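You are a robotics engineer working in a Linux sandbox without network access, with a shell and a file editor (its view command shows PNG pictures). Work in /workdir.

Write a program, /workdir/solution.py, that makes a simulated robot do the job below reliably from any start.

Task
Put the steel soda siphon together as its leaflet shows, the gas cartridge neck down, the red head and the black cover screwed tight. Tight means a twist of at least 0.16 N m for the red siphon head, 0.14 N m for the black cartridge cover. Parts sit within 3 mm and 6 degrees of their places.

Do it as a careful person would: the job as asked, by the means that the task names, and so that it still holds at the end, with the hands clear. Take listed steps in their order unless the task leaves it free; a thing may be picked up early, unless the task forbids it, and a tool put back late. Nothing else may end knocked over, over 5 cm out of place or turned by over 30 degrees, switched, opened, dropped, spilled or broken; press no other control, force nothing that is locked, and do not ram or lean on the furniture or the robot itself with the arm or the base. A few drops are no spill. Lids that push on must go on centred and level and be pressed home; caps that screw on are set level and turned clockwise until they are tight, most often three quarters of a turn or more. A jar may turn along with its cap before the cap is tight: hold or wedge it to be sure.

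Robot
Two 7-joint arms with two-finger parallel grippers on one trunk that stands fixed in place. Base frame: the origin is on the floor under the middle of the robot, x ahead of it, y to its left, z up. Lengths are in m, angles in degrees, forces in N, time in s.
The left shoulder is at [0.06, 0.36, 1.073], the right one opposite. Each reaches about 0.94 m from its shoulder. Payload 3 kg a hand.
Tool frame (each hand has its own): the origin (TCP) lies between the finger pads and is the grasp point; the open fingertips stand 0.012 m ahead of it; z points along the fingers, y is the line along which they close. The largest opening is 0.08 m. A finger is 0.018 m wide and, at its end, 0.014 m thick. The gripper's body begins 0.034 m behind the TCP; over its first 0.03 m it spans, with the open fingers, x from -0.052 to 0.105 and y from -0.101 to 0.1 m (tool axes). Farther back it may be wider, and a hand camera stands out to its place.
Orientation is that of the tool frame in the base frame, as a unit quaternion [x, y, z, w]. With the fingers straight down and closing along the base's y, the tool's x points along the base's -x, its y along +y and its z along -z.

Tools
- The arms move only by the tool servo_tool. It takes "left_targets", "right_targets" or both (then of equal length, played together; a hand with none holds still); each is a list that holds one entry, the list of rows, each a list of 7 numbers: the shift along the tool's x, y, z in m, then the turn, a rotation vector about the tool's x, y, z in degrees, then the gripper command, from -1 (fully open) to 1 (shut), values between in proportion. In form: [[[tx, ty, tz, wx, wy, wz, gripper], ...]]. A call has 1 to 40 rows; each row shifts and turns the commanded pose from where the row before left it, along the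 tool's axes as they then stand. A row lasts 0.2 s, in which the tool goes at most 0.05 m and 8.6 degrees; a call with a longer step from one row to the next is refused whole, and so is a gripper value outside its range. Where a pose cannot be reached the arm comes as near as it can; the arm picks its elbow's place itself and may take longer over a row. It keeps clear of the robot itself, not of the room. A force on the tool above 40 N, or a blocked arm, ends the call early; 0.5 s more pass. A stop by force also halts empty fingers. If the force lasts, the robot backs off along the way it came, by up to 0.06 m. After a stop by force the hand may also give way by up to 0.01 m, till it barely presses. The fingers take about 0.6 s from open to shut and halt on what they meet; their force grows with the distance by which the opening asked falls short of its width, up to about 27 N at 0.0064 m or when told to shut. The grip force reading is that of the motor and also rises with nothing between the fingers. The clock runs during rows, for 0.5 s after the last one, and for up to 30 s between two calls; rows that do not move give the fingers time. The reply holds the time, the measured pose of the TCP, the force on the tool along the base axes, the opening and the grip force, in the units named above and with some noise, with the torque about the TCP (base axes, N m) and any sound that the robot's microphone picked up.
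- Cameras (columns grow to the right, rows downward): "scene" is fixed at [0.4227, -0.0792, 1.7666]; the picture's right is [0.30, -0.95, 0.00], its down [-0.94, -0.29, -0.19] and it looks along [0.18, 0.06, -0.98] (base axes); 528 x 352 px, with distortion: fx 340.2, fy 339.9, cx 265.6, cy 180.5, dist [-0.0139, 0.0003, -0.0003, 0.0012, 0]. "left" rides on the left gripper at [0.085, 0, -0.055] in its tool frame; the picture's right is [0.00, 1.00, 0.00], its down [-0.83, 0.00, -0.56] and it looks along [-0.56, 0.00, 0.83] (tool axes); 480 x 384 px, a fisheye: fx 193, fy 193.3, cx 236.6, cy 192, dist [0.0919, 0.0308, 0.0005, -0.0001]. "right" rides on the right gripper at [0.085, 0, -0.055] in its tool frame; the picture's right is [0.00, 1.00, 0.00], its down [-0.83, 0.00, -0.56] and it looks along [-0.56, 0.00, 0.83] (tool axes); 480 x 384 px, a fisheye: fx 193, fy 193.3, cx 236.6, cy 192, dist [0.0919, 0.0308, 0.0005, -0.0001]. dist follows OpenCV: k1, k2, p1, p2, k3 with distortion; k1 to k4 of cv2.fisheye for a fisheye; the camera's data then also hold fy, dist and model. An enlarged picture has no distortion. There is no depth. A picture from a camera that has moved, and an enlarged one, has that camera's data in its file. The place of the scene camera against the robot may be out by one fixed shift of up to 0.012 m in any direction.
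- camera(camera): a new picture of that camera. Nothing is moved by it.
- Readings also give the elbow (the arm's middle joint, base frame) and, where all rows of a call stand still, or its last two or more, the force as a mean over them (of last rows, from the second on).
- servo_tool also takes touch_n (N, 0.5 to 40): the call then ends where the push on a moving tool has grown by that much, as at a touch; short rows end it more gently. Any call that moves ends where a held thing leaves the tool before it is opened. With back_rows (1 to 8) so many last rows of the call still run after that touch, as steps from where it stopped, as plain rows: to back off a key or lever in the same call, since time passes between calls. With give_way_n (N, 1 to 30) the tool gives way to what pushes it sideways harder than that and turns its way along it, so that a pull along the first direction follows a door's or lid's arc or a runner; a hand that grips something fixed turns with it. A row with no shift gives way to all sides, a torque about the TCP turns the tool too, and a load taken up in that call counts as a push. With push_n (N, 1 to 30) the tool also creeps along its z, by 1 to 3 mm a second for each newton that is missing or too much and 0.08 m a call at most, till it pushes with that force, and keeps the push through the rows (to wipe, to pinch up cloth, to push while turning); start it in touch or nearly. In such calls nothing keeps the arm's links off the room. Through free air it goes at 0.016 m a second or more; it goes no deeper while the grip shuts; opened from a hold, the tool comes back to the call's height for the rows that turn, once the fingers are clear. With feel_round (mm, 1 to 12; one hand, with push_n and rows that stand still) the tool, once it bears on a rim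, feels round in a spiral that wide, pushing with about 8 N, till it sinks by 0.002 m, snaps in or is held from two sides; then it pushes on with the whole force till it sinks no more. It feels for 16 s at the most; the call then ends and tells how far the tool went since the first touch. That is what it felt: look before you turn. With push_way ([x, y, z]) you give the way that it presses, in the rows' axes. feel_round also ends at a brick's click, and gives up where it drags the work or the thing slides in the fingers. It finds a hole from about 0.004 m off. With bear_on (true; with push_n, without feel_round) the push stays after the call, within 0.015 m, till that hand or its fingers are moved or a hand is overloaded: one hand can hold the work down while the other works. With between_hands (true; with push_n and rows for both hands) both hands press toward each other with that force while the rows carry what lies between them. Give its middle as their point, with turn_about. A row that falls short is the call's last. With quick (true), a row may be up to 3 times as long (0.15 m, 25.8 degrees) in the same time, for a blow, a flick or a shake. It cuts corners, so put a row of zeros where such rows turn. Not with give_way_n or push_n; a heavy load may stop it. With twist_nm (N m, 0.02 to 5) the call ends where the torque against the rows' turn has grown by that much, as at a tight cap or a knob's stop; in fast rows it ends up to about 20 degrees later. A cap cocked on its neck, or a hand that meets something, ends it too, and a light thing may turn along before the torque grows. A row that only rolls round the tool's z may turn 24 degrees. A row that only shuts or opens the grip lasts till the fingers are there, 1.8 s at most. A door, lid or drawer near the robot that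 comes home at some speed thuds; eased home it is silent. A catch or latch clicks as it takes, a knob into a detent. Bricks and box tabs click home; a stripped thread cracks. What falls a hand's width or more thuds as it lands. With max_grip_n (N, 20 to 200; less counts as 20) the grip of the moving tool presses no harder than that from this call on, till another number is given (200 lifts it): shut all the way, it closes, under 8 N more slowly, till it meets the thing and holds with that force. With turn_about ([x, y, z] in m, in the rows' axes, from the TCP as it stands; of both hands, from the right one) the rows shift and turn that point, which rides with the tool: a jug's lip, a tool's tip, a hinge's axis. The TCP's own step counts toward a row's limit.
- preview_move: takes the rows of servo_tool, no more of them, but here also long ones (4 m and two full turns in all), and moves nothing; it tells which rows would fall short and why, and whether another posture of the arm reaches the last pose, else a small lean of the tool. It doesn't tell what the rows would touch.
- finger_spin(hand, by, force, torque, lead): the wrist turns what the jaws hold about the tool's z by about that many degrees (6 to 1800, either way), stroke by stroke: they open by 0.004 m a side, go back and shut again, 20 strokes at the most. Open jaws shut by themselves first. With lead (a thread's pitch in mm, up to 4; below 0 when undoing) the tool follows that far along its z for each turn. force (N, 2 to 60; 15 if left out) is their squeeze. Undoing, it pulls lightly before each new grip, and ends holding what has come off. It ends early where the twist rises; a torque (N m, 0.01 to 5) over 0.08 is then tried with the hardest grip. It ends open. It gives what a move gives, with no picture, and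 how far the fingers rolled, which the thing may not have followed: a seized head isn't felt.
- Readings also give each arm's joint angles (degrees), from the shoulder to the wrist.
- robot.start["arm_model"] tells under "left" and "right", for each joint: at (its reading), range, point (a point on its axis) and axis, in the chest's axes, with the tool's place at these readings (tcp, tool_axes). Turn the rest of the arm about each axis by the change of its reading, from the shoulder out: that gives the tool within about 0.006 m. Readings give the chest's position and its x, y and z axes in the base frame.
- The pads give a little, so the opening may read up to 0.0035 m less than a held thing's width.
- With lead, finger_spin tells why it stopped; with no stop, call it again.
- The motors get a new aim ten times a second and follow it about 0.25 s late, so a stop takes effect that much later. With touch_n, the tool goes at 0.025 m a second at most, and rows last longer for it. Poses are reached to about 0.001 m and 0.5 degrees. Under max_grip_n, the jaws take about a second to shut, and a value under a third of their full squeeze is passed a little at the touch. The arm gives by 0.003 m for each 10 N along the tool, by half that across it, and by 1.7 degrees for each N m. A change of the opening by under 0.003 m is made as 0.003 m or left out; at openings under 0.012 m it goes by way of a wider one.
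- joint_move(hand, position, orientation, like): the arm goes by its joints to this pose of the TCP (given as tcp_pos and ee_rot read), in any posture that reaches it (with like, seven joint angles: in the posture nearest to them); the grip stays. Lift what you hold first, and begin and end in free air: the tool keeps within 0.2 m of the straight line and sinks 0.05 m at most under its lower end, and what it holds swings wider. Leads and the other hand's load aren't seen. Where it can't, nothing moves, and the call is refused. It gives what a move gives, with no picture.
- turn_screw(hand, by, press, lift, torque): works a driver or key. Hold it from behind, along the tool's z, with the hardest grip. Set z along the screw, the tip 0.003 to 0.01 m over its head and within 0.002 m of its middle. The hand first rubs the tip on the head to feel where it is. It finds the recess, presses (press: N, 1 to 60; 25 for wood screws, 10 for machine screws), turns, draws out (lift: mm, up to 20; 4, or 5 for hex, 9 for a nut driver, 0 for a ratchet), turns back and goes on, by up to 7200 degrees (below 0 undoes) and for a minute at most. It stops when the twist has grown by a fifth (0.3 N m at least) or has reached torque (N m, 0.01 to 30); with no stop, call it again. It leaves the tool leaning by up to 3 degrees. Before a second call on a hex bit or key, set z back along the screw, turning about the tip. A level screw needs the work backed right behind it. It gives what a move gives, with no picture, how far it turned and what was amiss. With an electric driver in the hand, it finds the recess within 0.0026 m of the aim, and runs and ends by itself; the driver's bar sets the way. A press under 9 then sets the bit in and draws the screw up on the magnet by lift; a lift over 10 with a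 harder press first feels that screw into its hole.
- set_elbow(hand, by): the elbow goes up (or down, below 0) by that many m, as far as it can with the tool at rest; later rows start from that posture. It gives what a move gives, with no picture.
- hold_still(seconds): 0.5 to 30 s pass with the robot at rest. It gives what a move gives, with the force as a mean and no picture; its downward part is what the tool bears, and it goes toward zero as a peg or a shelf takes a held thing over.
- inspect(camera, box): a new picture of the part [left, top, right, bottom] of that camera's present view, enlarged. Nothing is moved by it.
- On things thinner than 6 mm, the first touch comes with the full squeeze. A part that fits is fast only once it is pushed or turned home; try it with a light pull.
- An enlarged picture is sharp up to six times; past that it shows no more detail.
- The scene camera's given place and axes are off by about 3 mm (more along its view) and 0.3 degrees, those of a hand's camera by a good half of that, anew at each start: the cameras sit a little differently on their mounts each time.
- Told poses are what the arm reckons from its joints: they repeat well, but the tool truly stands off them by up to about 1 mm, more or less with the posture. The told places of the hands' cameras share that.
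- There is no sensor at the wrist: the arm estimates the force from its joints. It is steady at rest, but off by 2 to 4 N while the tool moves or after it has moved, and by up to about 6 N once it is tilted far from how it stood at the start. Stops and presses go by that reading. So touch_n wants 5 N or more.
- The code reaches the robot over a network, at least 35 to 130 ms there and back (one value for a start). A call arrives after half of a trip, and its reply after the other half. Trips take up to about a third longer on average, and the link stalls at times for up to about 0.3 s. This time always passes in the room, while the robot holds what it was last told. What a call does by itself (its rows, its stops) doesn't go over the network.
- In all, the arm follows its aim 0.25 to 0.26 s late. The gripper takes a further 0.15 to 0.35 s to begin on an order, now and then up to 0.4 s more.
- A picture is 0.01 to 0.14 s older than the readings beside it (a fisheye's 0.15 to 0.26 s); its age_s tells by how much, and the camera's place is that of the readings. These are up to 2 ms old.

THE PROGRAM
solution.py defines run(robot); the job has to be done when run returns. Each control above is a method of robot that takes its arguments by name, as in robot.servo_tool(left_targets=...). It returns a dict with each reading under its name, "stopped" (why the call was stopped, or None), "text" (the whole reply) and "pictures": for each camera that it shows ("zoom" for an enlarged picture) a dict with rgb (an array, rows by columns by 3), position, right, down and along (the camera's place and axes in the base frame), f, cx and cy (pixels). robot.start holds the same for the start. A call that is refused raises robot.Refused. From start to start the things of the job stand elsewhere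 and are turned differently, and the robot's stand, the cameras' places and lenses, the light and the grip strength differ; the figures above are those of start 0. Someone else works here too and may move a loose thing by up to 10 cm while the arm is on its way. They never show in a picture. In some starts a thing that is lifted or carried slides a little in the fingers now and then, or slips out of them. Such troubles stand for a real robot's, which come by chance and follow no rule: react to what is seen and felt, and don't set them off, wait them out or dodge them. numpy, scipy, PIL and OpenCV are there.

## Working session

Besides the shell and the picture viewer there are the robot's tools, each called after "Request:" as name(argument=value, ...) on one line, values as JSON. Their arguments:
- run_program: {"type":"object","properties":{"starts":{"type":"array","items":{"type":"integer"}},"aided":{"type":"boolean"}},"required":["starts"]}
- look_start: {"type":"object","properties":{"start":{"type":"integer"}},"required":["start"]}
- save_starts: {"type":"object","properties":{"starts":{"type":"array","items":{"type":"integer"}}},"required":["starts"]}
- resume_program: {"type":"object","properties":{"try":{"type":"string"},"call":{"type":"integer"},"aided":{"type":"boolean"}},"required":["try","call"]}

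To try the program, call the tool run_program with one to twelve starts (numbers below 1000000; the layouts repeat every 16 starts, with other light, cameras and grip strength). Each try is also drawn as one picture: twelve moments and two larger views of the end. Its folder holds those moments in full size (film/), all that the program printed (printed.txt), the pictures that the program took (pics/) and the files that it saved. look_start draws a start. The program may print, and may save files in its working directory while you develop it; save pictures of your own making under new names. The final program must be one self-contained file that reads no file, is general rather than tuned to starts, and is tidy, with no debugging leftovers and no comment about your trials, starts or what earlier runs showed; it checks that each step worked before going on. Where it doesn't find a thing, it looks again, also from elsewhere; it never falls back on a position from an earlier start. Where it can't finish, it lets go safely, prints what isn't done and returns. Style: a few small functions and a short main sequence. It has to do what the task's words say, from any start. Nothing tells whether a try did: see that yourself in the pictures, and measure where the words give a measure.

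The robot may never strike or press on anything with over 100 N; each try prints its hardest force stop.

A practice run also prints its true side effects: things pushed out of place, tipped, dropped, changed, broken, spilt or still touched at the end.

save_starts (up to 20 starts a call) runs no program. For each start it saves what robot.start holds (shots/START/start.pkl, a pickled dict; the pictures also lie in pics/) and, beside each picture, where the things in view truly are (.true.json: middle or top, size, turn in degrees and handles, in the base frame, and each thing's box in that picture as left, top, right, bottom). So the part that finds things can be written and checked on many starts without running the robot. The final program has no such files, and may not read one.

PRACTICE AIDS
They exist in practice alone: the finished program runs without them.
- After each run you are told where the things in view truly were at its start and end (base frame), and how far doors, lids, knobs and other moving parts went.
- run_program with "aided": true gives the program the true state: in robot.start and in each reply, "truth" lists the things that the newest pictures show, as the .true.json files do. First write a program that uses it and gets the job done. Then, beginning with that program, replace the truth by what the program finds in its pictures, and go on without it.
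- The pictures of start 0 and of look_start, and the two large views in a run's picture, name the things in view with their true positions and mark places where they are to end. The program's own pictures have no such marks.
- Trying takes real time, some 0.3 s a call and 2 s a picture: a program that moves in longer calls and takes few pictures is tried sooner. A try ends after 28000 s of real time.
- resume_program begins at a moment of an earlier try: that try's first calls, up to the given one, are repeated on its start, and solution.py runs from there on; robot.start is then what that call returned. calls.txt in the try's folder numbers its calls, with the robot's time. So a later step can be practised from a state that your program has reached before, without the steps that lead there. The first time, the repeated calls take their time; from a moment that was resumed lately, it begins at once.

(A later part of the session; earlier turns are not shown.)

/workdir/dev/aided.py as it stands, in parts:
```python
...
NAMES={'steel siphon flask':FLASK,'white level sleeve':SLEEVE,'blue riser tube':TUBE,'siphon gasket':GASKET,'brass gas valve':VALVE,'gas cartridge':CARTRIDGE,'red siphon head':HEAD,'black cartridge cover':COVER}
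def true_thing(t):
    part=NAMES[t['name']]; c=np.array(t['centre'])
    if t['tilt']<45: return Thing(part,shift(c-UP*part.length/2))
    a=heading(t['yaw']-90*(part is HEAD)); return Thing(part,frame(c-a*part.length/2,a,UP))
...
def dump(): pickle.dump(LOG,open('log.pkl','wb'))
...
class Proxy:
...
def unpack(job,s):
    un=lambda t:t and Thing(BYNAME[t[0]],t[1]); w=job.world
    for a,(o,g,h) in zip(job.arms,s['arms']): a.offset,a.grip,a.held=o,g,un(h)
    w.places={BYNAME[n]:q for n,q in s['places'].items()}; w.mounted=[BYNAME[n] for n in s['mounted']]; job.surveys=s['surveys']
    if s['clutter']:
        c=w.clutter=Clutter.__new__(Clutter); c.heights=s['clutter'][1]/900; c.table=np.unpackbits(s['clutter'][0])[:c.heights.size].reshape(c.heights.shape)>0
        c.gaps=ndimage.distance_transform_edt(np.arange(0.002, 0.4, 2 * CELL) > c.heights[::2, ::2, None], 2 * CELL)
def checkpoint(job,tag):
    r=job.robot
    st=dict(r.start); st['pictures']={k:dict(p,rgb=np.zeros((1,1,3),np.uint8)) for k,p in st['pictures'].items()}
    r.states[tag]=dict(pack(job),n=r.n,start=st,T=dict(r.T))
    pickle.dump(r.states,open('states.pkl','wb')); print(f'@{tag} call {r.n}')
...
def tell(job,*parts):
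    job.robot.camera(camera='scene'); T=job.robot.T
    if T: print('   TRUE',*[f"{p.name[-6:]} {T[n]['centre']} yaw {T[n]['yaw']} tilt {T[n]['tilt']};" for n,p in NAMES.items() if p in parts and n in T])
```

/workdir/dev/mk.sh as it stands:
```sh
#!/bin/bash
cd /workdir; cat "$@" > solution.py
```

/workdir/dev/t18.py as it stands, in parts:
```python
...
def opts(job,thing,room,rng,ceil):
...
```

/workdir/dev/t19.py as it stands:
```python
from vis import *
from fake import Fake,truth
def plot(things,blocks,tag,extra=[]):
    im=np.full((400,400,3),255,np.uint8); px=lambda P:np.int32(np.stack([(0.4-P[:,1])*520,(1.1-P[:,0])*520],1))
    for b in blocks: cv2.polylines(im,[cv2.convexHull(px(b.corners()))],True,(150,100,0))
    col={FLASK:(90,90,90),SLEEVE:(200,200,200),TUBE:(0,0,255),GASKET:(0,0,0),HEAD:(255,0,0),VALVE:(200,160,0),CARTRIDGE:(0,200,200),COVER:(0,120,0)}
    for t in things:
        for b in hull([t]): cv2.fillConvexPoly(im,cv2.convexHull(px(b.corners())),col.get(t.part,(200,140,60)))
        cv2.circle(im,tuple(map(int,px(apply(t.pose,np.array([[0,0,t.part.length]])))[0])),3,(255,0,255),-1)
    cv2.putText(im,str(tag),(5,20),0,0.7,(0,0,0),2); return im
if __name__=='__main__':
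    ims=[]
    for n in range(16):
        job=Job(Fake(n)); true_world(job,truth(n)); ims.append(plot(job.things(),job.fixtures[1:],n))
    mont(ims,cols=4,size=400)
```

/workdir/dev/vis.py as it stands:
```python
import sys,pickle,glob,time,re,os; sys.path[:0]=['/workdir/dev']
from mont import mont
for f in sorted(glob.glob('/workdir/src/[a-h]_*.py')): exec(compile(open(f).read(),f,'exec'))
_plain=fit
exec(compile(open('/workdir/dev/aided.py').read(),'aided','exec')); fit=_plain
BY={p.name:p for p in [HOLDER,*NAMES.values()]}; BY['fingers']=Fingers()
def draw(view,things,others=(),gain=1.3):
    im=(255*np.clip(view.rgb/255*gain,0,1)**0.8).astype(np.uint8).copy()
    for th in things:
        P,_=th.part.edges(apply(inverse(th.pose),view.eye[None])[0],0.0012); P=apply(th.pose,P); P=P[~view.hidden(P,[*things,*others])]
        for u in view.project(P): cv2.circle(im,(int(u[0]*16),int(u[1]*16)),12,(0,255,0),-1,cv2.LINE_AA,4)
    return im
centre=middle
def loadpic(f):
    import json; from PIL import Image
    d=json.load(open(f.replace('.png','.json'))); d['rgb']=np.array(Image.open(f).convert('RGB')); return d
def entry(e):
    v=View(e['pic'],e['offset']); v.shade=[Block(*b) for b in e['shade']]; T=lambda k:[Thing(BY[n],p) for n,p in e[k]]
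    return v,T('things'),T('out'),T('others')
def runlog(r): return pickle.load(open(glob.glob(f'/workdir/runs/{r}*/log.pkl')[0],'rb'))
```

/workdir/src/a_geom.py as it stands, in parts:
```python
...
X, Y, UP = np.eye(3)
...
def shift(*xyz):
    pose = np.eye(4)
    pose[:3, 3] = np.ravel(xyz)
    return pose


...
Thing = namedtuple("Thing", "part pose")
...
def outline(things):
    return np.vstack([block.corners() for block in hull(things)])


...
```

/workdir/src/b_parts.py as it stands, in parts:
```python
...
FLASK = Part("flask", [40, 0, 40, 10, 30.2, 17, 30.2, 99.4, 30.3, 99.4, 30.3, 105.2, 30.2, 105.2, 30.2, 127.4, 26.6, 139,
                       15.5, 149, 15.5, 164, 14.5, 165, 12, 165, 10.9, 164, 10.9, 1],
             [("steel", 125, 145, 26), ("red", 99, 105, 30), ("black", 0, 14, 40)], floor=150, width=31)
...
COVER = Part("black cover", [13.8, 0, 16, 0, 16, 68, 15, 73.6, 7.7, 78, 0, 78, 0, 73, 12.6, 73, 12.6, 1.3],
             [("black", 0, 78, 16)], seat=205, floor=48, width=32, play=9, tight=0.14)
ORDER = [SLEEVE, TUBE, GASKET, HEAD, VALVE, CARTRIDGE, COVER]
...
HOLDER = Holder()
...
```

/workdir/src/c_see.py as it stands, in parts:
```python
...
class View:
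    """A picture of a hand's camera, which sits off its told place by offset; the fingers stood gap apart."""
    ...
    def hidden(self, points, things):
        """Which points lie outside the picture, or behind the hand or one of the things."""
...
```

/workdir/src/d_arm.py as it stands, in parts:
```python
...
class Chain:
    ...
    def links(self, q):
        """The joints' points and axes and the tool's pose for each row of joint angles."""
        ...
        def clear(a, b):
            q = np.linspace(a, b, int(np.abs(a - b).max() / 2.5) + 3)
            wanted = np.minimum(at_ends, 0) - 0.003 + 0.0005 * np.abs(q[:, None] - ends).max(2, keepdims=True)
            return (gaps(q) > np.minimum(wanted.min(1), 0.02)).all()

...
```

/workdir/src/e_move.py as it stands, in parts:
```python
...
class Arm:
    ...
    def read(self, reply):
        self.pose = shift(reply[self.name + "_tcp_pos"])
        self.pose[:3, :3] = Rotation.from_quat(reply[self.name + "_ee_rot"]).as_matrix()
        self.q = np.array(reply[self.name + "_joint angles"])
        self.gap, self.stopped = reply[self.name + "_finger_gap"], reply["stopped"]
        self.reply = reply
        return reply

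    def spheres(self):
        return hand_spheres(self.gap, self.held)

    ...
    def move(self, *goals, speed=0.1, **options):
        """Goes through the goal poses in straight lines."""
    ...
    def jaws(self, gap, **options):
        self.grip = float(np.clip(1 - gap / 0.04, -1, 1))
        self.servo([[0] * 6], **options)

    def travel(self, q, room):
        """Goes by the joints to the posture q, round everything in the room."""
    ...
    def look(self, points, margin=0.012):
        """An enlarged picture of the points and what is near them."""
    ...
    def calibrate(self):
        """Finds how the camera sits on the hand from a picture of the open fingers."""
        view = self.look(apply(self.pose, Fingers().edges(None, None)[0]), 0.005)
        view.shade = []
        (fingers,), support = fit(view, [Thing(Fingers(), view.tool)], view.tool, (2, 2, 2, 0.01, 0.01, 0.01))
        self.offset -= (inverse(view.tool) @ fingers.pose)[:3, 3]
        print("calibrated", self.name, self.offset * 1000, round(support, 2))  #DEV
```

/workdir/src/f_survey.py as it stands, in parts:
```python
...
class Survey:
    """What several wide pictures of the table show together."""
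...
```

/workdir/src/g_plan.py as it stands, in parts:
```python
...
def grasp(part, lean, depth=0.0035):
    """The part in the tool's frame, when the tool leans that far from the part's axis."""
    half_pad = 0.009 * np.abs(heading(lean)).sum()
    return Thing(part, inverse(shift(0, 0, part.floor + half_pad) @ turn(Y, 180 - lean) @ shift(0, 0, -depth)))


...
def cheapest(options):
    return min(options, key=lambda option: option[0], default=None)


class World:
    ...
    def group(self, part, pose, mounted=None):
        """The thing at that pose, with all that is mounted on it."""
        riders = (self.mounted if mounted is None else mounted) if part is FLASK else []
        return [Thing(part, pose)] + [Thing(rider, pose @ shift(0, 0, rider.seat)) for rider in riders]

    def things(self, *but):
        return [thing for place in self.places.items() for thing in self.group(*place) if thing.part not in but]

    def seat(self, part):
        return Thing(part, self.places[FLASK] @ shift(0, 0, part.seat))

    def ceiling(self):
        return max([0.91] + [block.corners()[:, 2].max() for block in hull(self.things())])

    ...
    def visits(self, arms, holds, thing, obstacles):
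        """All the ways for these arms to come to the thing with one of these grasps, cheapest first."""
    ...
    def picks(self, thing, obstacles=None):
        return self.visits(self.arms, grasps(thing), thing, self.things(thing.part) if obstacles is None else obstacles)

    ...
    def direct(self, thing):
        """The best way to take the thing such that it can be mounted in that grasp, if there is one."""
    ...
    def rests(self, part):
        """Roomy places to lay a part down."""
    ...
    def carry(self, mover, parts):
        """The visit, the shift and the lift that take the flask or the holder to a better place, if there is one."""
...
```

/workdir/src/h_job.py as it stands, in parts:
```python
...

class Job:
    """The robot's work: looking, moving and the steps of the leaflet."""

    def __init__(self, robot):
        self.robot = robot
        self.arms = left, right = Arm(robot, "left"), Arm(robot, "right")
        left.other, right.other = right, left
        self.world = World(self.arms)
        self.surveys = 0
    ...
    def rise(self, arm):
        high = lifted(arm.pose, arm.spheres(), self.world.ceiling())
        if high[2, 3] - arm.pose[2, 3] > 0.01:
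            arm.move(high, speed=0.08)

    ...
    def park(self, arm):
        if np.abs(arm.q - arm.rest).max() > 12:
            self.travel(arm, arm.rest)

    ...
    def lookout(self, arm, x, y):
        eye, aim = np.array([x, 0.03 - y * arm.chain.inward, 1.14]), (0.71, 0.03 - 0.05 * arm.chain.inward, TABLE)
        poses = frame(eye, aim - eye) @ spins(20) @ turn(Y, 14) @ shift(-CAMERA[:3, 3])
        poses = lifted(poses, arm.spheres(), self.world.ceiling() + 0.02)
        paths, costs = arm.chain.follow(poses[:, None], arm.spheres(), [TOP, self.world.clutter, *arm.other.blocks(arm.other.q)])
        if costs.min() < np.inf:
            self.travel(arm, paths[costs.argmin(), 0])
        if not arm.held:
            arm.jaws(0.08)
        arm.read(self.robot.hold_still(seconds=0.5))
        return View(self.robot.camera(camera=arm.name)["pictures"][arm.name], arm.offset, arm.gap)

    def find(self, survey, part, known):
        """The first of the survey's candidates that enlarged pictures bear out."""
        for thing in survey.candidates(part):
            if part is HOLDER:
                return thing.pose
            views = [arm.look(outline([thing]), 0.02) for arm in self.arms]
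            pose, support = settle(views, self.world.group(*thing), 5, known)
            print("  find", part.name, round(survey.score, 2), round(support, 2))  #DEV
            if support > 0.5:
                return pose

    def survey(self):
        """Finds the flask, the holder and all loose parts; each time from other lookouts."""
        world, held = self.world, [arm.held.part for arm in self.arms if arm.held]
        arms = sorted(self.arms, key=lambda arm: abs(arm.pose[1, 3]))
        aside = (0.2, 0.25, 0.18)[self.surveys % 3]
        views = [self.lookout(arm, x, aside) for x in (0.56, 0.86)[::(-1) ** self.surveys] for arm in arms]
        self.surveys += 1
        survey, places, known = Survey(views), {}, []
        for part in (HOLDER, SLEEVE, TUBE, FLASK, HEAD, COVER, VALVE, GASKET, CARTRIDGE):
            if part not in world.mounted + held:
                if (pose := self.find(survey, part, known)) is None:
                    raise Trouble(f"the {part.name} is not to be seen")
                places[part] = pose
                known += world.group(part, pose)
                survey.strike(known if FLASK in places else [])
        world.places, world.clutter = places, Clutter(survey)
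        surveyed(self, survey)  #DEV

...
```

```bash
cd /workdir && python3 - <<'E'
s=open('src/h_job.py').read()
s=s.replace('''        return View(self.robot.camera(camera=arm.name)["pictures"][arm.name], arm.offset, arm.gap)

    def find(self, survey, part, known):''','''        return Lookout(arm, arm.q, View(self.robot.camera(camera=arm.name)["pictures"][arm.name], arm.offset, arm.gap))

    def peer(self, lookouts, points, known):
        """An enlarged picture of the points from the one of these lookouts where least is in the way."""
        arm, q, _ = min(lookouts, key=lambda at: at.view.hidden(points, known).mean() + 0.15 * at.arm.away_from(at.q))
        if arm.away_from(q):
            self.travel(arm, q)
        return arm.look(points, 0.02)

    def find(self, survey, lookouts, part, known):''')
s=s.replace("views = [arm.look(outline([thing]), 0.02) for arm in self.arms]","views = [self.peer(lookouts[k::2], outline([thing]), known) for k in (0, 1)]")
s=s.replace("        views = [self.lookout(arm, x, aside)","        lookouts = [self.lookout(arm, x, aside)")
s=s.replace("Survey(views), {}","Survey([at.view for at in lookouts]), {}").replace("self.find(survey, part, known)","self.find(survey, lookouts, part, known)")
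s=s.replace("if np.abs(arm.q - arm.rest).max() > 12:","if arm.away_from(arm.rest):")
s=s.replace('''class Job:''','''Lookout = namedtuple("Lookout", "arm q view")


class Job:''')
s+='''
    # trouble

    def steady(self, arm):
        """After a step that went wrong: sees what the hand still holds, and takes it clear."""
        arm.read(self.robot.hold_still(seconds=0.5))
        if arm.held and arm.gap < arm.held.part.width - 0.006:
            arm.held = None
        if not arm.held and arm.pose[2, 3] < self.world.ceiling() + 0.02:
            arm.jaws(min(arm.gap + 0.016, 0.08) if arm.grip > -1 else 0.08)
            arm.move(arm.pose @ shift(0, 0, -0.04), speed=0.04, touch_n=15)
        self.rise(arm)

    def persist(self, step, *arguments):
        """Does a step; where it goes wrong, looks over the table again and tries anew."""
        for attempt in range(6):
            try:
                if attempt:
                    for arm in self.arms:
                        self.steady(arm)
                    self.prepare()
                return step(*arguments)
            except Trouble as trouble:
                print("Trouble:", trouble)
                last = trouble
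        raise last

    def prepare(self):
        self.survey()
        if not any(arm.held for arm in self.arms) and len(self.world.places) > 2:
            self.shove(FLASK)
'''
open('src/h_job.py','w').write(s)
s=open('src/e_move.py').read()
s=s.replace('''    def spheres(self):''','''    def away_from(self, q):
        return np.abs(self.chain.links(q[None])[2][0] - self.pose).max() > 0.03

    def spheres(self):''')
open('src/e_move.py','w').write(s)
E
cat > dev/t20.py <<'E'
from vis import *
from t19 import plot
import io,contextlib
class R:
    class Refused(Exception): pass
def load(folder,tag='survey1'):
    s=pickle.load(open(folder+'/states.pkl','rb'))[tag]; r=R(); r.start=s['start']
    for k in ('left','right'): r.start['pictures'][k]['rgb']=np.zeros((384,480,3),np.uint8)
    job=Job(r); unpack(job,s); return job,s
lean=lambda h:round(-np.degrees(np.arctan2(h.pose[0, 2], -h.pose[2, 2])))
def shove(w,m):
    o=io.StringIO()
    with contextlib.redirect_stdout(o): p=w.carry(m,[p for p in ORDER if p in w.places])
    if p: w.places[m]=shift(p[1])@w.places[m]; print(f' [{m.name[:5]} {p[0].arm.name[0]}{lean(p[0].held)} {np.round(p[1][:2]*100)} lift {p[2]} {o.getvalue().split()[-7:][:0]}{re.search("now [0-9.]+",o.getvalue()).group()}]',end='')
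    return p
def simulate(w):
    shove(w,FLASK); im=plot(w.things(),[],'')
    for part in ORDER:
        for _ in range(4):
            th=Thing(part,w.places[part])
            if v:=w.direct(th): print(f' {part.name[-4:]}:{v.arm.name[0]}{lean(v.held)}/{v.cost:.1f}',end=''); break
            if picks:=w.picks(th):
                v=picks[0]; del w.places[part]; opts=[]
                for rest in w.rests(part):
                    if d:=cheapest(w.visits([v.arm],[(0,v.held)],Thing(part,shift(0.002*UP)@rest.pose),w.things())):
                        on=w.direct(rest); opts.append((d.cost+(on.cost if on else 20),rest))
                c=cheapest(opts); print(f' [aside {v.arm.name[0]}{lean(v.held)}/{v.cost:.1f} -> {c and round(c[0],1)}]',end=''); w.places[part]=c[1].pose if c else th.pose
            elif not (shove(w,HOLDER) or shove(w,FLASK)): print(f' {part.name[-4:]}:NONE',end=''); break
        del w.places[part]; w.mounted.append(part)
        v=w.visits(w.arms,[(0,grasp(part,0))],w.seat(part),w.things(part))
        if not v or v[0].cost>2.5: print('(over',v and round(v[0].cost,1),')',end='')
    return im
if __name__=='__main__':
    for a in sys.argv[1:]:
        f=sorted(glob.glob(f'/workdir/runs/*_start{a}/survey1.pkl'))[-1][:-12]; job,s=load(f); t=time.time(); w=job.world
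        for n,p in NAMES.items():
            if p is COVER and n in s['T']: w.places[p]=true_thing(s['T'][n]).pose
        print(a,int(a)%16,end=':'); im=simulate(w); print('',round(time.time()-t),'s',flush=True); cv2.imwrite(f'/tmp/plan{int(a)%16}.png',im[...,::-1])
E
cd dev; export OMP_NUM_THREADS=1 OPENBLAS_NUM_THREADS=1; (python3 t20.py 32 33 > o1.txt 2>&1 &  python3 t20.py 34 35 > o2.txt 2>&1; wait); cat o1.txt o2.txt
```

```text
32 0: [flask r0 [2. 8.] lift 0.012 []now 16.7] eeve:l-15/1.8 tube:l15/1.5 sket:r15/2.3 head:r-90/2.6 alve:l-15/1.0 idge:l15/0.5 over:r-60/1.8 18 s
33 1: eeve:l15/1.9 tube:l15/1.5 sket:l0/3.1 head:r15/0.9 alve:l0/1.0 [flask l15 [-10.  -4.] lift 0.012 []now 17.9] [tube  l15 [-4.  0.] lift 0.012 []now 21.3] idge:l15/3.2 over:NONE 24 s
34 2: [flask l15 [-10. -16.] lift 0.054 []now 30.1] eeve:l0/1.7 tube:l15/1.4 sket:l-30/3.2 head:r60/1.8 alve:l-15/1.0 idge:l-45/1.7 [flask l-60 [-2. 20.] lift 0.012 []now 12.1] over:r-90/2.7 21 s
35 3: [flask l0 [-12.  -8.] lift 0.012 []now 20.4] eeve:l-15/1.7 tube:l-15/1.4 sket:r15/2.3 head:l-90/2.4 alve:l-15/2.6 idge:r30/0.8 over:l45/3.8 16 s
```

```bash
cd /workdir && cat > dev/m5.py <<'E'
def run(robot):
    job=Job(Proxy(robot))
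    try:
        for a in job.arms: a.calibrate()
        job.persist(job.prepare)
        for part in ORDER:
            job.persist(job.mount,part); tell(job,FLASK,part); checkpoint(job,'done '+part.name)
        for a in job.arms: job.park(a)
        print('FINISHED')
    except Trouble as e: print('GAVE UP',e)
    finally: dump()
E
sed -i 's/for attempt in range(6):/for attempt in range(2):/' src/h_job.py; dev/mk.sh src/[a-h]_*.py dev/aided.py dev/m5.py; python3 -c "import solution"
```

```text
(no output)
```

Request:
run_program(starts=[46], aided=true)

```text
start 46: the program crashed; ended at 282 s after 202 calls; force stops 0; side effects: none; picture: runs/037_start46/film.png
truly, at the start (base frame, m): steel siphon flask middle [0.682, -0.035, 0.822], turned -97.0 degrees; white level sleeve middle [0.692, 0.083, 0.864], turned -80.0 degrees; blue riser tube middle [0.748, 0.093, 0.824], turned -80.0 degrees; siphon gasket middle [0.568, -0.15, 0.744], turned -159.0 degrees; brass gas valve middle [0.725, -0.212, 0.756], turned 66.0 degrees; gas cartridge middle [0.67, 0.179, 0.773], turned 8.0 degrees; red siphon head middle [0.524, 0.1, 0.76], turned -17.0 degrees; black cartridge cover middle [0.761, -0.135, 0.756], turned -132.0 degrees; tube holder middle [0.72, 0.088, 0.81], turned -80.0 degrees; empanada middle [0.597, 0.275, 0.759], turned -86.0 degrees; empanada middle [0.68, 0.275, 0.759], turned -93.0 degrees; baking tray middle [0.675, 0.275, 0.745], turned -90.0 degrees; empanada middle [0.763, 0.275, 0.759], turned -88.0 degrees; empanada box inner wall middle [0.675, 0.393, 0.741], turned to 0.0 degrees (shut 90.0, open 0.0); empanada box wall top middle [0.675, 0.418, 0.741], turned to -0.0 degrees (shut 90.0, open 0.0);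 cartridge holder middle [0.655, -0.165, 0.753], turned -90.0 degrees
truly, at the end (base frame, m): steel siphon flask middle [0.681, -0.035, 0.822], turned -97.0 degrees; white level sleeve middle [0.681, -0.035, 0.889], turned -20.0 degrees; blue riser tube middle [0.681, -0.036, 0.858], turned -56.0 degrees; brass gas valve middle [0.725, -0.212, 0.756], turned 66.0 degrees; gas cartridge middle [0.67, 0.179, 0.773], turned 8.0 degrees; red siphon head middle [0.678, -0.035, 0.934], turned 5.0 degrees; black cartridge cover middle [0.761, -0.135, 0.756], turned -132.0 degrees; tube holder middle [0.72, 0.088, 0.81], turned -80.0 degrees; cartridge holder middle [0.655, -0.165, 0.753], turned -90.0 degrees; soda siphon leaflet middle [0.941, 0.026, 0.873], turned -90.0 degrees; empanada middle [0.68, 0.275, 0.759], turned -93.0 degrees; empanada middle [0.763, 0.275, 0.759], turned -88.0 degrees; baking tray middle [0.675, 0.275, 0.745], turned -90.0 degrees; empanada middle [0.597, 0.275, 0.759], turned -86.0 degrees
truly, parts that move: empanada box inner wall turns from 90 (shut) to 0 (open) degrees: 0 at the start, 0 to 0 on the way, 0 at the end; empanada box wall top turns from 90 (shut) to 0 (open) degrees: -0 at the start, -0 to -0 on the way, -0 at the end; empanada box left front ear turns from 90 (shut) to 0 (open) degrees: -0 at the start, -0 to -0 on the way, -0 at the end
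77
  find gasket 0.54 0.85
  find gas cartridge 0.55 0.73
SURVEY errors  flask 2/0 leeve 1/0  tube 1/0 asket 2/0 valve 1/0 ridge 1/0  head 2/1 cover 1/0 holder 3
@survey1 call 62
  shoves flask now 6.8 best (np.float64(6.988270066733836), array([0.04, 0.02, 0.  ]), 0.012) 35
fetch white sleeve left lean 15 1.75
  gap 0.0271 39.2
  vantage [ 0.   -0.03  0.  ] 0.79
  set at 0.4 [-0.27  0.16] True
@set white sleeve call 87
  press 15 0.2 [-2.2, 1.3, 14.5]
  press 28 0.2 [-6.2, 4.3, 28.8]
   TRUE flask [0.682, -0.035, 0.822] yaw -97.0 tilt 0; sleeve [0.681, -0.035, 0.889] yaw -19.0 tilt 0;
@done white sleeve call 100
fetch blue riser tube left lean 15 1.46
  gap 0.0116 39.1
  vantage [0. 0. 0.] 1.15
  set at -0.4 [0.6  0.05] True
@set blue riser tube call 124
  press 15 0.2 [-0.6, 1.0, 15.8]
  press 28 0.2 [-4.0, 3.2, 27.7]
   TRUE flask [0.682, -0.035, 0.822] yaw -97.0 tilt 0; r tube [0.681, -0.035, 0.858] yaw -50.0 tilt 0;
@done blue riser tube call 137
fetch gasket left lean -15 2.32
  gap 0.0281 2.4
  vantage [-0.03 -0.03  0.  ] 0.67
  set at -3.8 [ 0.26 -0.05] True
@set gasket call 160
  press 15 8.4 [-2.5, -1.5, 14.0]
  press 28 0.1 [-5.7, 2.2, 27.4]
   TRUE flask [0.682, -0.035, 0.822] yaw -97.0 tilt 0; gasket [0.682, -0.034, 0.92] yaw -135.0 tilt 0;
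@done gasket call 173
fetch red head left lean 45 1.76
  gap 0.0231 39.0
  vantage [0. 0. 0.] 1.03
  set at 9.2 [-0.51 -0.84] True
@set red head call 196
Traceback (most recent call last):
  File "solution.py", line 1309, in run
    job.persist(job.mount,part); tell(job,FLASK,part); checkpoint(job,'done '+part.name)
    ~~~~~~~~~~~^^^^^^^^^^^^^^^^
  File "solution.py", line 1230, in persist
    return step(*arguments)
  File "solution.py", line 1207, in mount
    self.screw(arm, part, high)
    ~~~~~~~~~~^^^^^^^^^^^^^^^^^
  File "solution.py", line 1166, in screw
    arm.servo([[0, 0, 0, 0, 0, -18]] * int(max(arm.spare_turn()[1] - 25, 18) / 18))
                                               ~~~~~~~~~~~~~~^^
  File "solution.py", line 565, in spare_turn
    return np.array(self.reply[self.name + " joints allow a turn about the tool's z of"], float)
                    ~~~~~~~~~~^^^^^^^^^^^^^^^^^^^^^^^^^^^^^^^^^^^^^^^^^^^^^^^^^^^^^^^^^^
KeyError: "left joints allow a turn about the tool's z of"
```

```bash
cd /workdir && grep -rh "joints allow" runs/*/printed.txt | cut -c1-200 | head -5; grep -n "allow" dev/r*.py | cut -c1-220; grep -h "limit\|77" runs/02[0-9]_start14/printed.txt | cut -c1-330 | head -5; grep -v fit# runs/034_start14/printed.txt | cut -c1-170 | sed -n 6,22p; python3 - <<'E'
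import pickle,numpy as np
s=pickle.load(open('/workdir/shots/0/start.pkl','rb'))
for h in ('left','right'):
    m=s['arm_model'][h]; print(h,m['range'],m['axis'][6],m['tool_axes'][2],m['at'])
print([k for k in s if 'allow' in k])
E
```

```text
dict_keys(['stopped', 'text', 'time', 'left_tcp_pos', 'left_ee_rot', 'left_force', 'left_torque', 'left_finger_gap', 'left_gripper_force', 'left_joint angles', 'left_elbow', 'right_tcp_pos', 'right_ee
right joints allow a turn about the tool's z of: [100.0, -220.0]
right joints allow a turn about the tool's z of: [120.0, -270.0]
right joints allow a turn about the tool's z of: [100.0, -260.0]
right joints allow a turn about the tool's z of: [100.0, -260.0]
1 [ 1.01  0.99 -2.48] -210.1 [-0.7, -1.8, 2.1] [0.07, 0.14, 0.18] stopped in row 3 (left hand): the force on the tool passed its limit at 77 N (the readings are from after the stop); the commanded pose is now the measured one None
7 [ 0.2 -0.3 -3.5] -50.4 [-2.5, 0.7, 13.5] [-0.02, 0.01, 0.13] None None (-98.0, -77.0, 0.931)
12 [-0.3  0.  -4.4] -143.9 [-1.8, -0.6, 12.9] [0.28, -0.04, 0.0] None None (-98.0, -177.0, 0.93)
left_tcp_pos: [0.6827, -0.0342, 0.9477]
gap 0.0306 [ 47.   32.9 -25.1  83.6  14.8  66.7  94.5]
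@cover gripped call 529
0 [-0.41  0.25 -2.19] 120.1 0.0304 [1.1, -0.7, 8.4] -0.01 None (147.0, 0, -111.0, -123.0, 0.951, 0)
1 [-0.51  0.25 -2.09] 118.9 0.0304 [0.5, 1.0, 8.1] 0.2 None (147.0, 0, -111.0, -123.0, 0.951, 0)
2 [-0.41  0.25 -2.19] 118.9 0.0304 [0.8, 1.1, 7.9] 0.2 None (147.0, 0, -111.0, -123.0, 0.951, 0)
twist 0.05000000000000002
0 [-0.11  0.55 -3.49] -60.3 0.0319 [-2.8, -0.1, 16.5] -0.03 None (147.0, 0, -111.0, 147.0, 0.951, 0)
1 [-0.11  0.95 -3.99] 29.9 0.0319 [-4.3, 0.3, 18.6] -0.03 None (146.0, 0, -112.0, 57.0, 0.95, 0)
2 [ 0.19  1.25 -4.49] 119.7 0.0319 [-1.0, 3.4, 17.4] 0.09 None (146.0, 0, -112.0, -33.0, 0.95, 0)
twist -0.010000000000000009
0 [-0.01  0.45 -5.99] -60.1 0.0304 [-0.4, 3.2, 16.6] -0.1 None (145.0, 0, -113.0, -123.0, 0.949, 0)
1 [ 0.39  1.45 -6.59] 29.7 0.0304 [-0.8, 4.8, 17.8] -0.01 None (144.0, 0, -114.0, 147.0, 0.949, 0)
2 [ 0.79  0.35 -6.79] 119.5 0.0304 [2.1, 3.7, 17.3] -0.01 None (143.0, 1, -115.0, 57.0, 0.948, 1)
twist -0.06999999999999999
0 [ 1.09  0.45 -7.49] -59.8 0.0319 [2.1, 1.7, 17.1] 0.02 None (142.0, 0, -116.0, -33.0, 0.948, 1)
1 [ 1.49 -0.05 -7.99] 30.1 0.0319 [3.0, 3.2, 15.2] -0.1 None (141.0, 0, -117.0, -123.0, 0.947, 0)
2 [ 1.89 -0.35 -8.79] 119.8 0.0319 [1.8, 3.3, 19.7] -0.03 None (141.0, 0, -117.0, 147.0, 0.947, 0)
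left [[-164.0, 164.0], [-99.0, 99.0], [-164.0, 164.0], [6.0, 174.0], [-164.0, 164.0], [-33.0, 179.0], [-209.0, 119.0]] [-0.001, 0.0005, 1.0] [0.001, -0.0005, -1.0] [9.91, 3.29, 5.61, 122.93, -0.38, 53.73, 15.7]
right [[-164.0, 164.0], [-99.0, 99.0], [-164.0, 164.0], [6.0, 174.0], [-164.0, 164.0], [-33.0, 179.0], [-209.0, 119.0]] [-0.0002, 0.0006, -1.0] [-0.0002, 0.0006, -1.0] [-0.13, -1.22, -0.42, 122.54, 0.03, 58.68, -0.6]
[]
```

```bash
cd /workdir && wc -l src/*.py dev/*.py && cat src/a_geom.py src/b_parts.py
```

```text
    95 src/a_geom.py
   112 src/b_parts.py
   111 src/c_see.py
   146 src/d_arm.py
   109 src/e_move.py
   109 src/f_survey.py
   197 src/g_plan.py
   360 src/h_job.py
    63 dev/aided.py
    55 dev/base0.py
    15 dev/common.py
    40 dev/exp1.py
    28 dev/exp2.py
    29 dev/exp3.py
    17 dev/exp4.py
     9 dev/fake.py
    10 dev/m1.py
    23 dev/m2.py
    18 dev/m3.py
     7 dev/m4.py
    11 dev/m5.py
    12 dev/mont.py
    24 dev/r1.py
    44 dev/r10.py
     7 dev/r2.py
    27 dev/r3.py
    20 dev/r4.py
    26 dev/r5.py
    15 dev/r6.py
    18 dev/r7.py
    11 dev/r8.py
    19 dev/r9.py
    41 dev/refine.py
     5 dev/showfits.py
    13 dev/t1.py
    11 dev/t10.py
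    10 dev/t11.py
    10 dev/t12.py
    12 dev/t13.py
    16 dev/t14.py
     4 dev/t15.py
    20 dev/t16.py
     7 dev/t17.py
    31 dev/t18.py
    15 dev/t19.py
    38 dev/t2.py
    38 dev/t20.py
     9 dev/t3.py
    14 dev/t4.py
    14 dev/t5.py
     6 dev/t6.py
    21 dev/t7.py
    16 dev/t8.py
     6 dev/t9.py
    26 dev/tools.py
    20 dev/vis.py
  2190 total
"""Puts the steel soda siphon together in the order of its leaflet."""
import itertools
from collections import namedtuple

import cv2
import numpy as np
from scipy import ndimage
from scipy.spatial.transform import Rotation

X, Y, UP = np.eye(3)
TABLE = 0.74


class Trouble(Exception):
    """A step that did not work."""


# ---------------------------------------------------------------- geometry

def unit(v):
    return v / np.maximum(np.linalg.norm(v, axis=-1, keepdims=True), 1e-12)


def heading(degrees):
    return turn(UP, degrees)[:3, 0]


def angle(a, b):
    return np.degrees(np.arccos(np.clip(unit(a) @ unit(b), -1, 1)))


def shift(*xyz):
    pose = np.eye(4)
    pose[:3, 3] = np.ravel(xyz)
    return pose


def turn(axis, degrees):
    pose = np.eye(4)
    pose[:3, :3] = Rotation.from_rotvec(degrees * np.asarray(axis), degrees=True).as_matrix()
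    return pose


def spins(step):
    return np.array([turn(UP, degrees) for degrees in range(0, 360, step)])


def frame(origin, z, x=(0.8, 0.5, 0.3)):
    """The pose at origin with this z axis and its x axis as near to x as can be."""
    pose = shift(origin)
    y = unit(np.cross(z, x))
    pose[:3, :3] = np.column_stack([np.cross(y, unit(z)), y, unit(z)])
    return pose


def apply(pose, points):
    return points @ np.swapaxes(pose[..., :3, :3], -1, -2) + pose[..., None, :3, 3]


inverse = np.linalg.inv
Thing = namedtuple("Thing", "part pose")


class Block(namedtuple("Block", "pose half radius", defaults=[0])):
    """A box, widened by radius round its z axis."""

    def distance(self, points):
        local = np.abs((points - self.pose[:3, 3]) @ self.pose[:3, :3]) - self.half
        side = np.hypot(np.maximum(local[..., 0], 0), np.maximum(local[..., 1], 0)) - self.radius
        return np.hypot(np.maximum(side, 0), np.maximum(local[..., 2], 0))

    def corners(self):
        box = np.array(list(itertools.product((1, -1), repeat=3))) * self.half
        return apply(self.pose, np.vstack([box + self.radius * heading(yaw) for yaw in range(0, 360, 30)]))


def rod(low, high, radius):
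    return Block(shift(0, 0, (low + high) / 2), (0, 0, (high - low) / 2), radius)


def hull(things, margin=0.0):
    return [Block(pose @ block.pose, block.half, block.radius + margin) for part, pose in things for block in part.hull]


def outline(things):
    return np.vstack([block.corners() for block in hull(things)])


def upright(pose):
    return pose[2, 2] > 0.7


def middle(thing):
    return apply(thing.pose, np.array([[0, 0, thing.part.length / 2]]))[0]


# ---------------------------------------------------------------- the parts

class Part:
    """A round part. Its frame has the origin in the middle of its lower end, z up its axis."""

    def __init__(self, name, profile, marks, seat=0, floor=0, width=0, span=0, play=0, hung=0, tight=0.0):
        self.name = name
        self.marks = [(colour, rod(*np.array(sizes) / 1000)) for colour, *sizes in marks]   # its coloured stretches
        self.hung = hung / 1000      # height of its lower end over the table, in the tube holder
        self.seat = seat / 1000      # height of its place over the flask's foot
        self.floor = floor / 1000    # the fingers stay above this height on the part
        self.width = width / 1000    # what the jaws then hold
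        self.span = span / 1000      # the opening with which the fingertips press on its top
        self.play = play / 1000      # how far over its place it may rest before it is pressed or screwed home
        self.tight = tight           # the twist that it is screwed on with
        self.profile = np.reshape(profile, (-1, 2)) / 1000   # (radius, height), anticlockwise round the section
        self.radius, self.length = self.profile.max(0)
        walls = [(max(r0, r1), z1) for (r0, z0), (r1, z1) in zip(self.profile, self.profile[1:]) if z1 > z0]
        self.hull = [rod(0, z, r) for r, z in walls if not any(wide >= r and high > z for wide, high in walls)]
        section = cv2.fillPoly(np.zeros((1700, 420), np.uint8), [np.int32(self.profile * 1e4).round() + 5], 1)
        section[:, :7] = section[:, 7:8]
        self.section = cv2.erode(section, np.ones((5, 5), np.uint8)) > 0

    def contains(self, points):
        column = np.clip(np.hypot(points[..., 0], points[..., 1]) * 1e4 + 5.5, 0, 419).astype(int)
        return self.section[np.clip(points[..., 2] * 1e4 + 5.5, 0, 1699).astype(int), column]

    def spheres(self):
        return np.array([[0, 0, z, rod.radius] for rod in self.hull for z in np.linspace(
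            0.3 * rod.radius, 2 * rod.half[2] - 0.3 * rod.radius, int(2 * rod.half[2] / rod.radius) + 1)])

    def stances(self):
        """The poses in which it may rest with its middle over a point of the table."""
        r, z = (self.profile - [0, self.length / 2]).T
        height, tilt = min(((r * heading(t)[0] + z * heading(t)[1]).max(), t) for t in range(-10, 11))
        lying = shift(0, 0, height) @ turn(Y, 90 + tilt) @ shift(0, 0, -self.length / 2)
        return [shift(0, 0, z) for z in {0, self.hung}] + [spin @ lying for spin in spins(6) if self not in (FLASK, GASKET)]

    def edges(self, eye, spacing):
        """Points on the rims and outlines that face the eye, and the way each edge runs."""
        runs = np.roll(self.profile, -1, 0) - self.profile
        normals = unit(runs[:, ::-1] * [1, -1])
        far, bearing = np.hypot(*eye[:2]), np.arctan2(eye[1], eye[0])
        found = []
        for (r, z), (dr, dz), normal, before in zip(self.profile, runs, normals, np.roll(normals, 1, 0)):
            a = np.linspace(0, 2 * np.pi, int(2 * np.pi * r / spacing), endpoint=False)
            front = np.stack([far * np.cos(a - bearing) - r, 0 * a + eye[2] - z], 1) @ np.stack([normal, before], 1) > 0
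            a = a[front.any(1) if normal @ before < 0.8 else front[:, 0] != front[:, 1]]
            found.append(np.stack([r * np.cos(a), r * np.sin(a), z + 0 * a, -np.sin(a), np.cos(a), 0 * a], 1))
            if dz > 0 and abs(graze := (r - normal[1] * (eye[2] - z) / normal[0]) / far) < 1:
                for a in bearing + np.arccos(graze) * np.array([-1, 1]):
                    start, run = np.array([[r], [dr]]) * [np.cos(a), np.sin(a), 0] + np.outer([z, dz], UP)
                    shares = np.arange(spacing / 2, np.hypot(dr, dz), spacing) / np.hypot(dr, dz)
                    found.append(np.array([[*start + s * run, *unit(run)] for s in shares]).reshape(-1, 6))
        return np.hsplit(np.vstack(found), 2)


FLASK = Part("flask", [40, 0, 40, 10, 30.2, 17, 30.2, 99.4, 30.3, 99.4, 30.3, 105.2, 30.2, 105.2, 30.2, 127.4, 26.6, 139,
                       15.5, 149, 15.5, 164, 14.5, 165, 12, 165, 10.9, 164, 10.9, 1],
             [("steel", 125, 145, 26), ("red", 99, 105, 30), ("black", 0, 14, 40)], floor=150, width=31)
SLEEVE = Part("white sleeve", [7.3, 0, 8.8, 0, 10.4, 4, 10.4, 40, 14.8, 40, 14.8, 48, 8.9, 48, 7.3, 46],
              [("white", 40, 48, 15)], seat=125, floor=41.5, width=29.5, span=17, play=15, hung=100)
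TUBE = Part("blue riser tube", [0, 0, 3.4, 0, 3.4, 113, 6.6, 119, 6.6, 125, 14.8, 125, 14.8, 128, 6.5, 128, 6.5, 137.5,
                                5, 139, 0, 139],
            [("blue", 123, 130, 14), ("blue", 0, 113, 3.4)], seat=48, floor=129.5, width=13, play=15, hung=15)
GASKET = Part("gasket", [8.1, 0, 14.8, 0, 14.8, 8, 8.1, 8, 7, 7, 7, 1],
              [("black", 0, 8, 15)], seat=176, floor=1.5, width=29.5, span=17, play=10)
HEAD = Part("red head", [17.6, 0, 21, 0, 21, 39, 17.4, 42, 12.3, 42, 12.3, 63, 10.9, 64, 10.9, 42, 0, 42, 0, 31,
                         16.2, 31, 16.2, 1.4],
            [("red", 0, 42, 21), ("steel", 44, 64, 12)], seat=153, floor=44.5, width=24.5, span=17, play=11, tight=0.16)
HEAD.hull.append(rod(0, 0.039, 0.05))   # the spout and the lever
VALVE = Part("brass valve", [0, 0, 7.5, 0, 8.9, 1.6, 8.9, 32, 6.9, 32, 4.7, 28, 4.7, 16, 0, 16],
             [("brass", 0, 32, 9)], seat=195, floor=23.5, width=18, span=12, play=15)
CARTRIDGE = Part("gas cartridge", [0, 0, 3, 0, 4.1, 1, 4.1, 17, 8.9, 28, 8.9, 57, 3, 66, 0, 66],
                 [("steel", 48, 66, 8)], seat=207.5, floor=38, width=18, play=15)
COVER = Part("black cover", [13.8, 0, 16, 0, 16, 68, 15, 73.6, 7.7, 78, 0, 78, 0, 73, 12.6, 73, 12.6, 1.3],
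             [("black", 0, 78, 16)], seat=205, floor=48, width=32, play=9, tight=0.14)
ORDER = [SLEEVE, TUBE, GASKET, HEAD, VALVE, CARTRIDGE, COVER]


class Holder:
    """The wooden stand in which the sleeve and the tube hang."""
    name, length, floor, width = "tube holder", 0.14, 0.126, 0.044
    hull = [Block(shift(0, 0, 0.006), (0.065, 0.04, 0.006)), Block(shift(0, 0, 0.07), (0.056, 0.022, 0.07))]
    marks = [("orange", hull[0]), ("orange", Block(shift(0, 0, 0.138), (0.055, 0.022, 0.002)))]

    def contains(self, points):
        return np.any([block.distance(points) == 0 for block in self.hull], 0)

    def spheres(self):
        return np.array([[x, 0, 0.04, 0.046] for x in (-0.03, 0, 0.03)])

    def stances(self):
        return spins(3)[:60]


HOLDER = Holder()


class Fingers:
    """The sharp edges of the wide open fingers, in the tool's frame."""
    length = 0.02
    LINES = np.array([[9, 49.1, -4.5, 9, 49.1, 7.5], [9, 54.2, -4.5, 9, 54.2, 7.5], [9, 41.5, 9.5, 9, 48, 9.5],
                      [9, 41, -5.4, 9, 47, -5.4], [-9, 41, -5.4, -9, 47, -5.4]]) / 1000

    def contains(self, points):
        return np.zeros(points.shape[:-1], bool)

    def edges(self, eye, spacing):
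        starts, ends = np.hsplit(np.vstack([self.LINES, self.LINES * [1, -1, 1, 1, -1, 1]]), 2)
        return np.linspace(starts, ends, 12).reshape(-1, 3), np.tile(unit(ends - starts), (12, 1))
```

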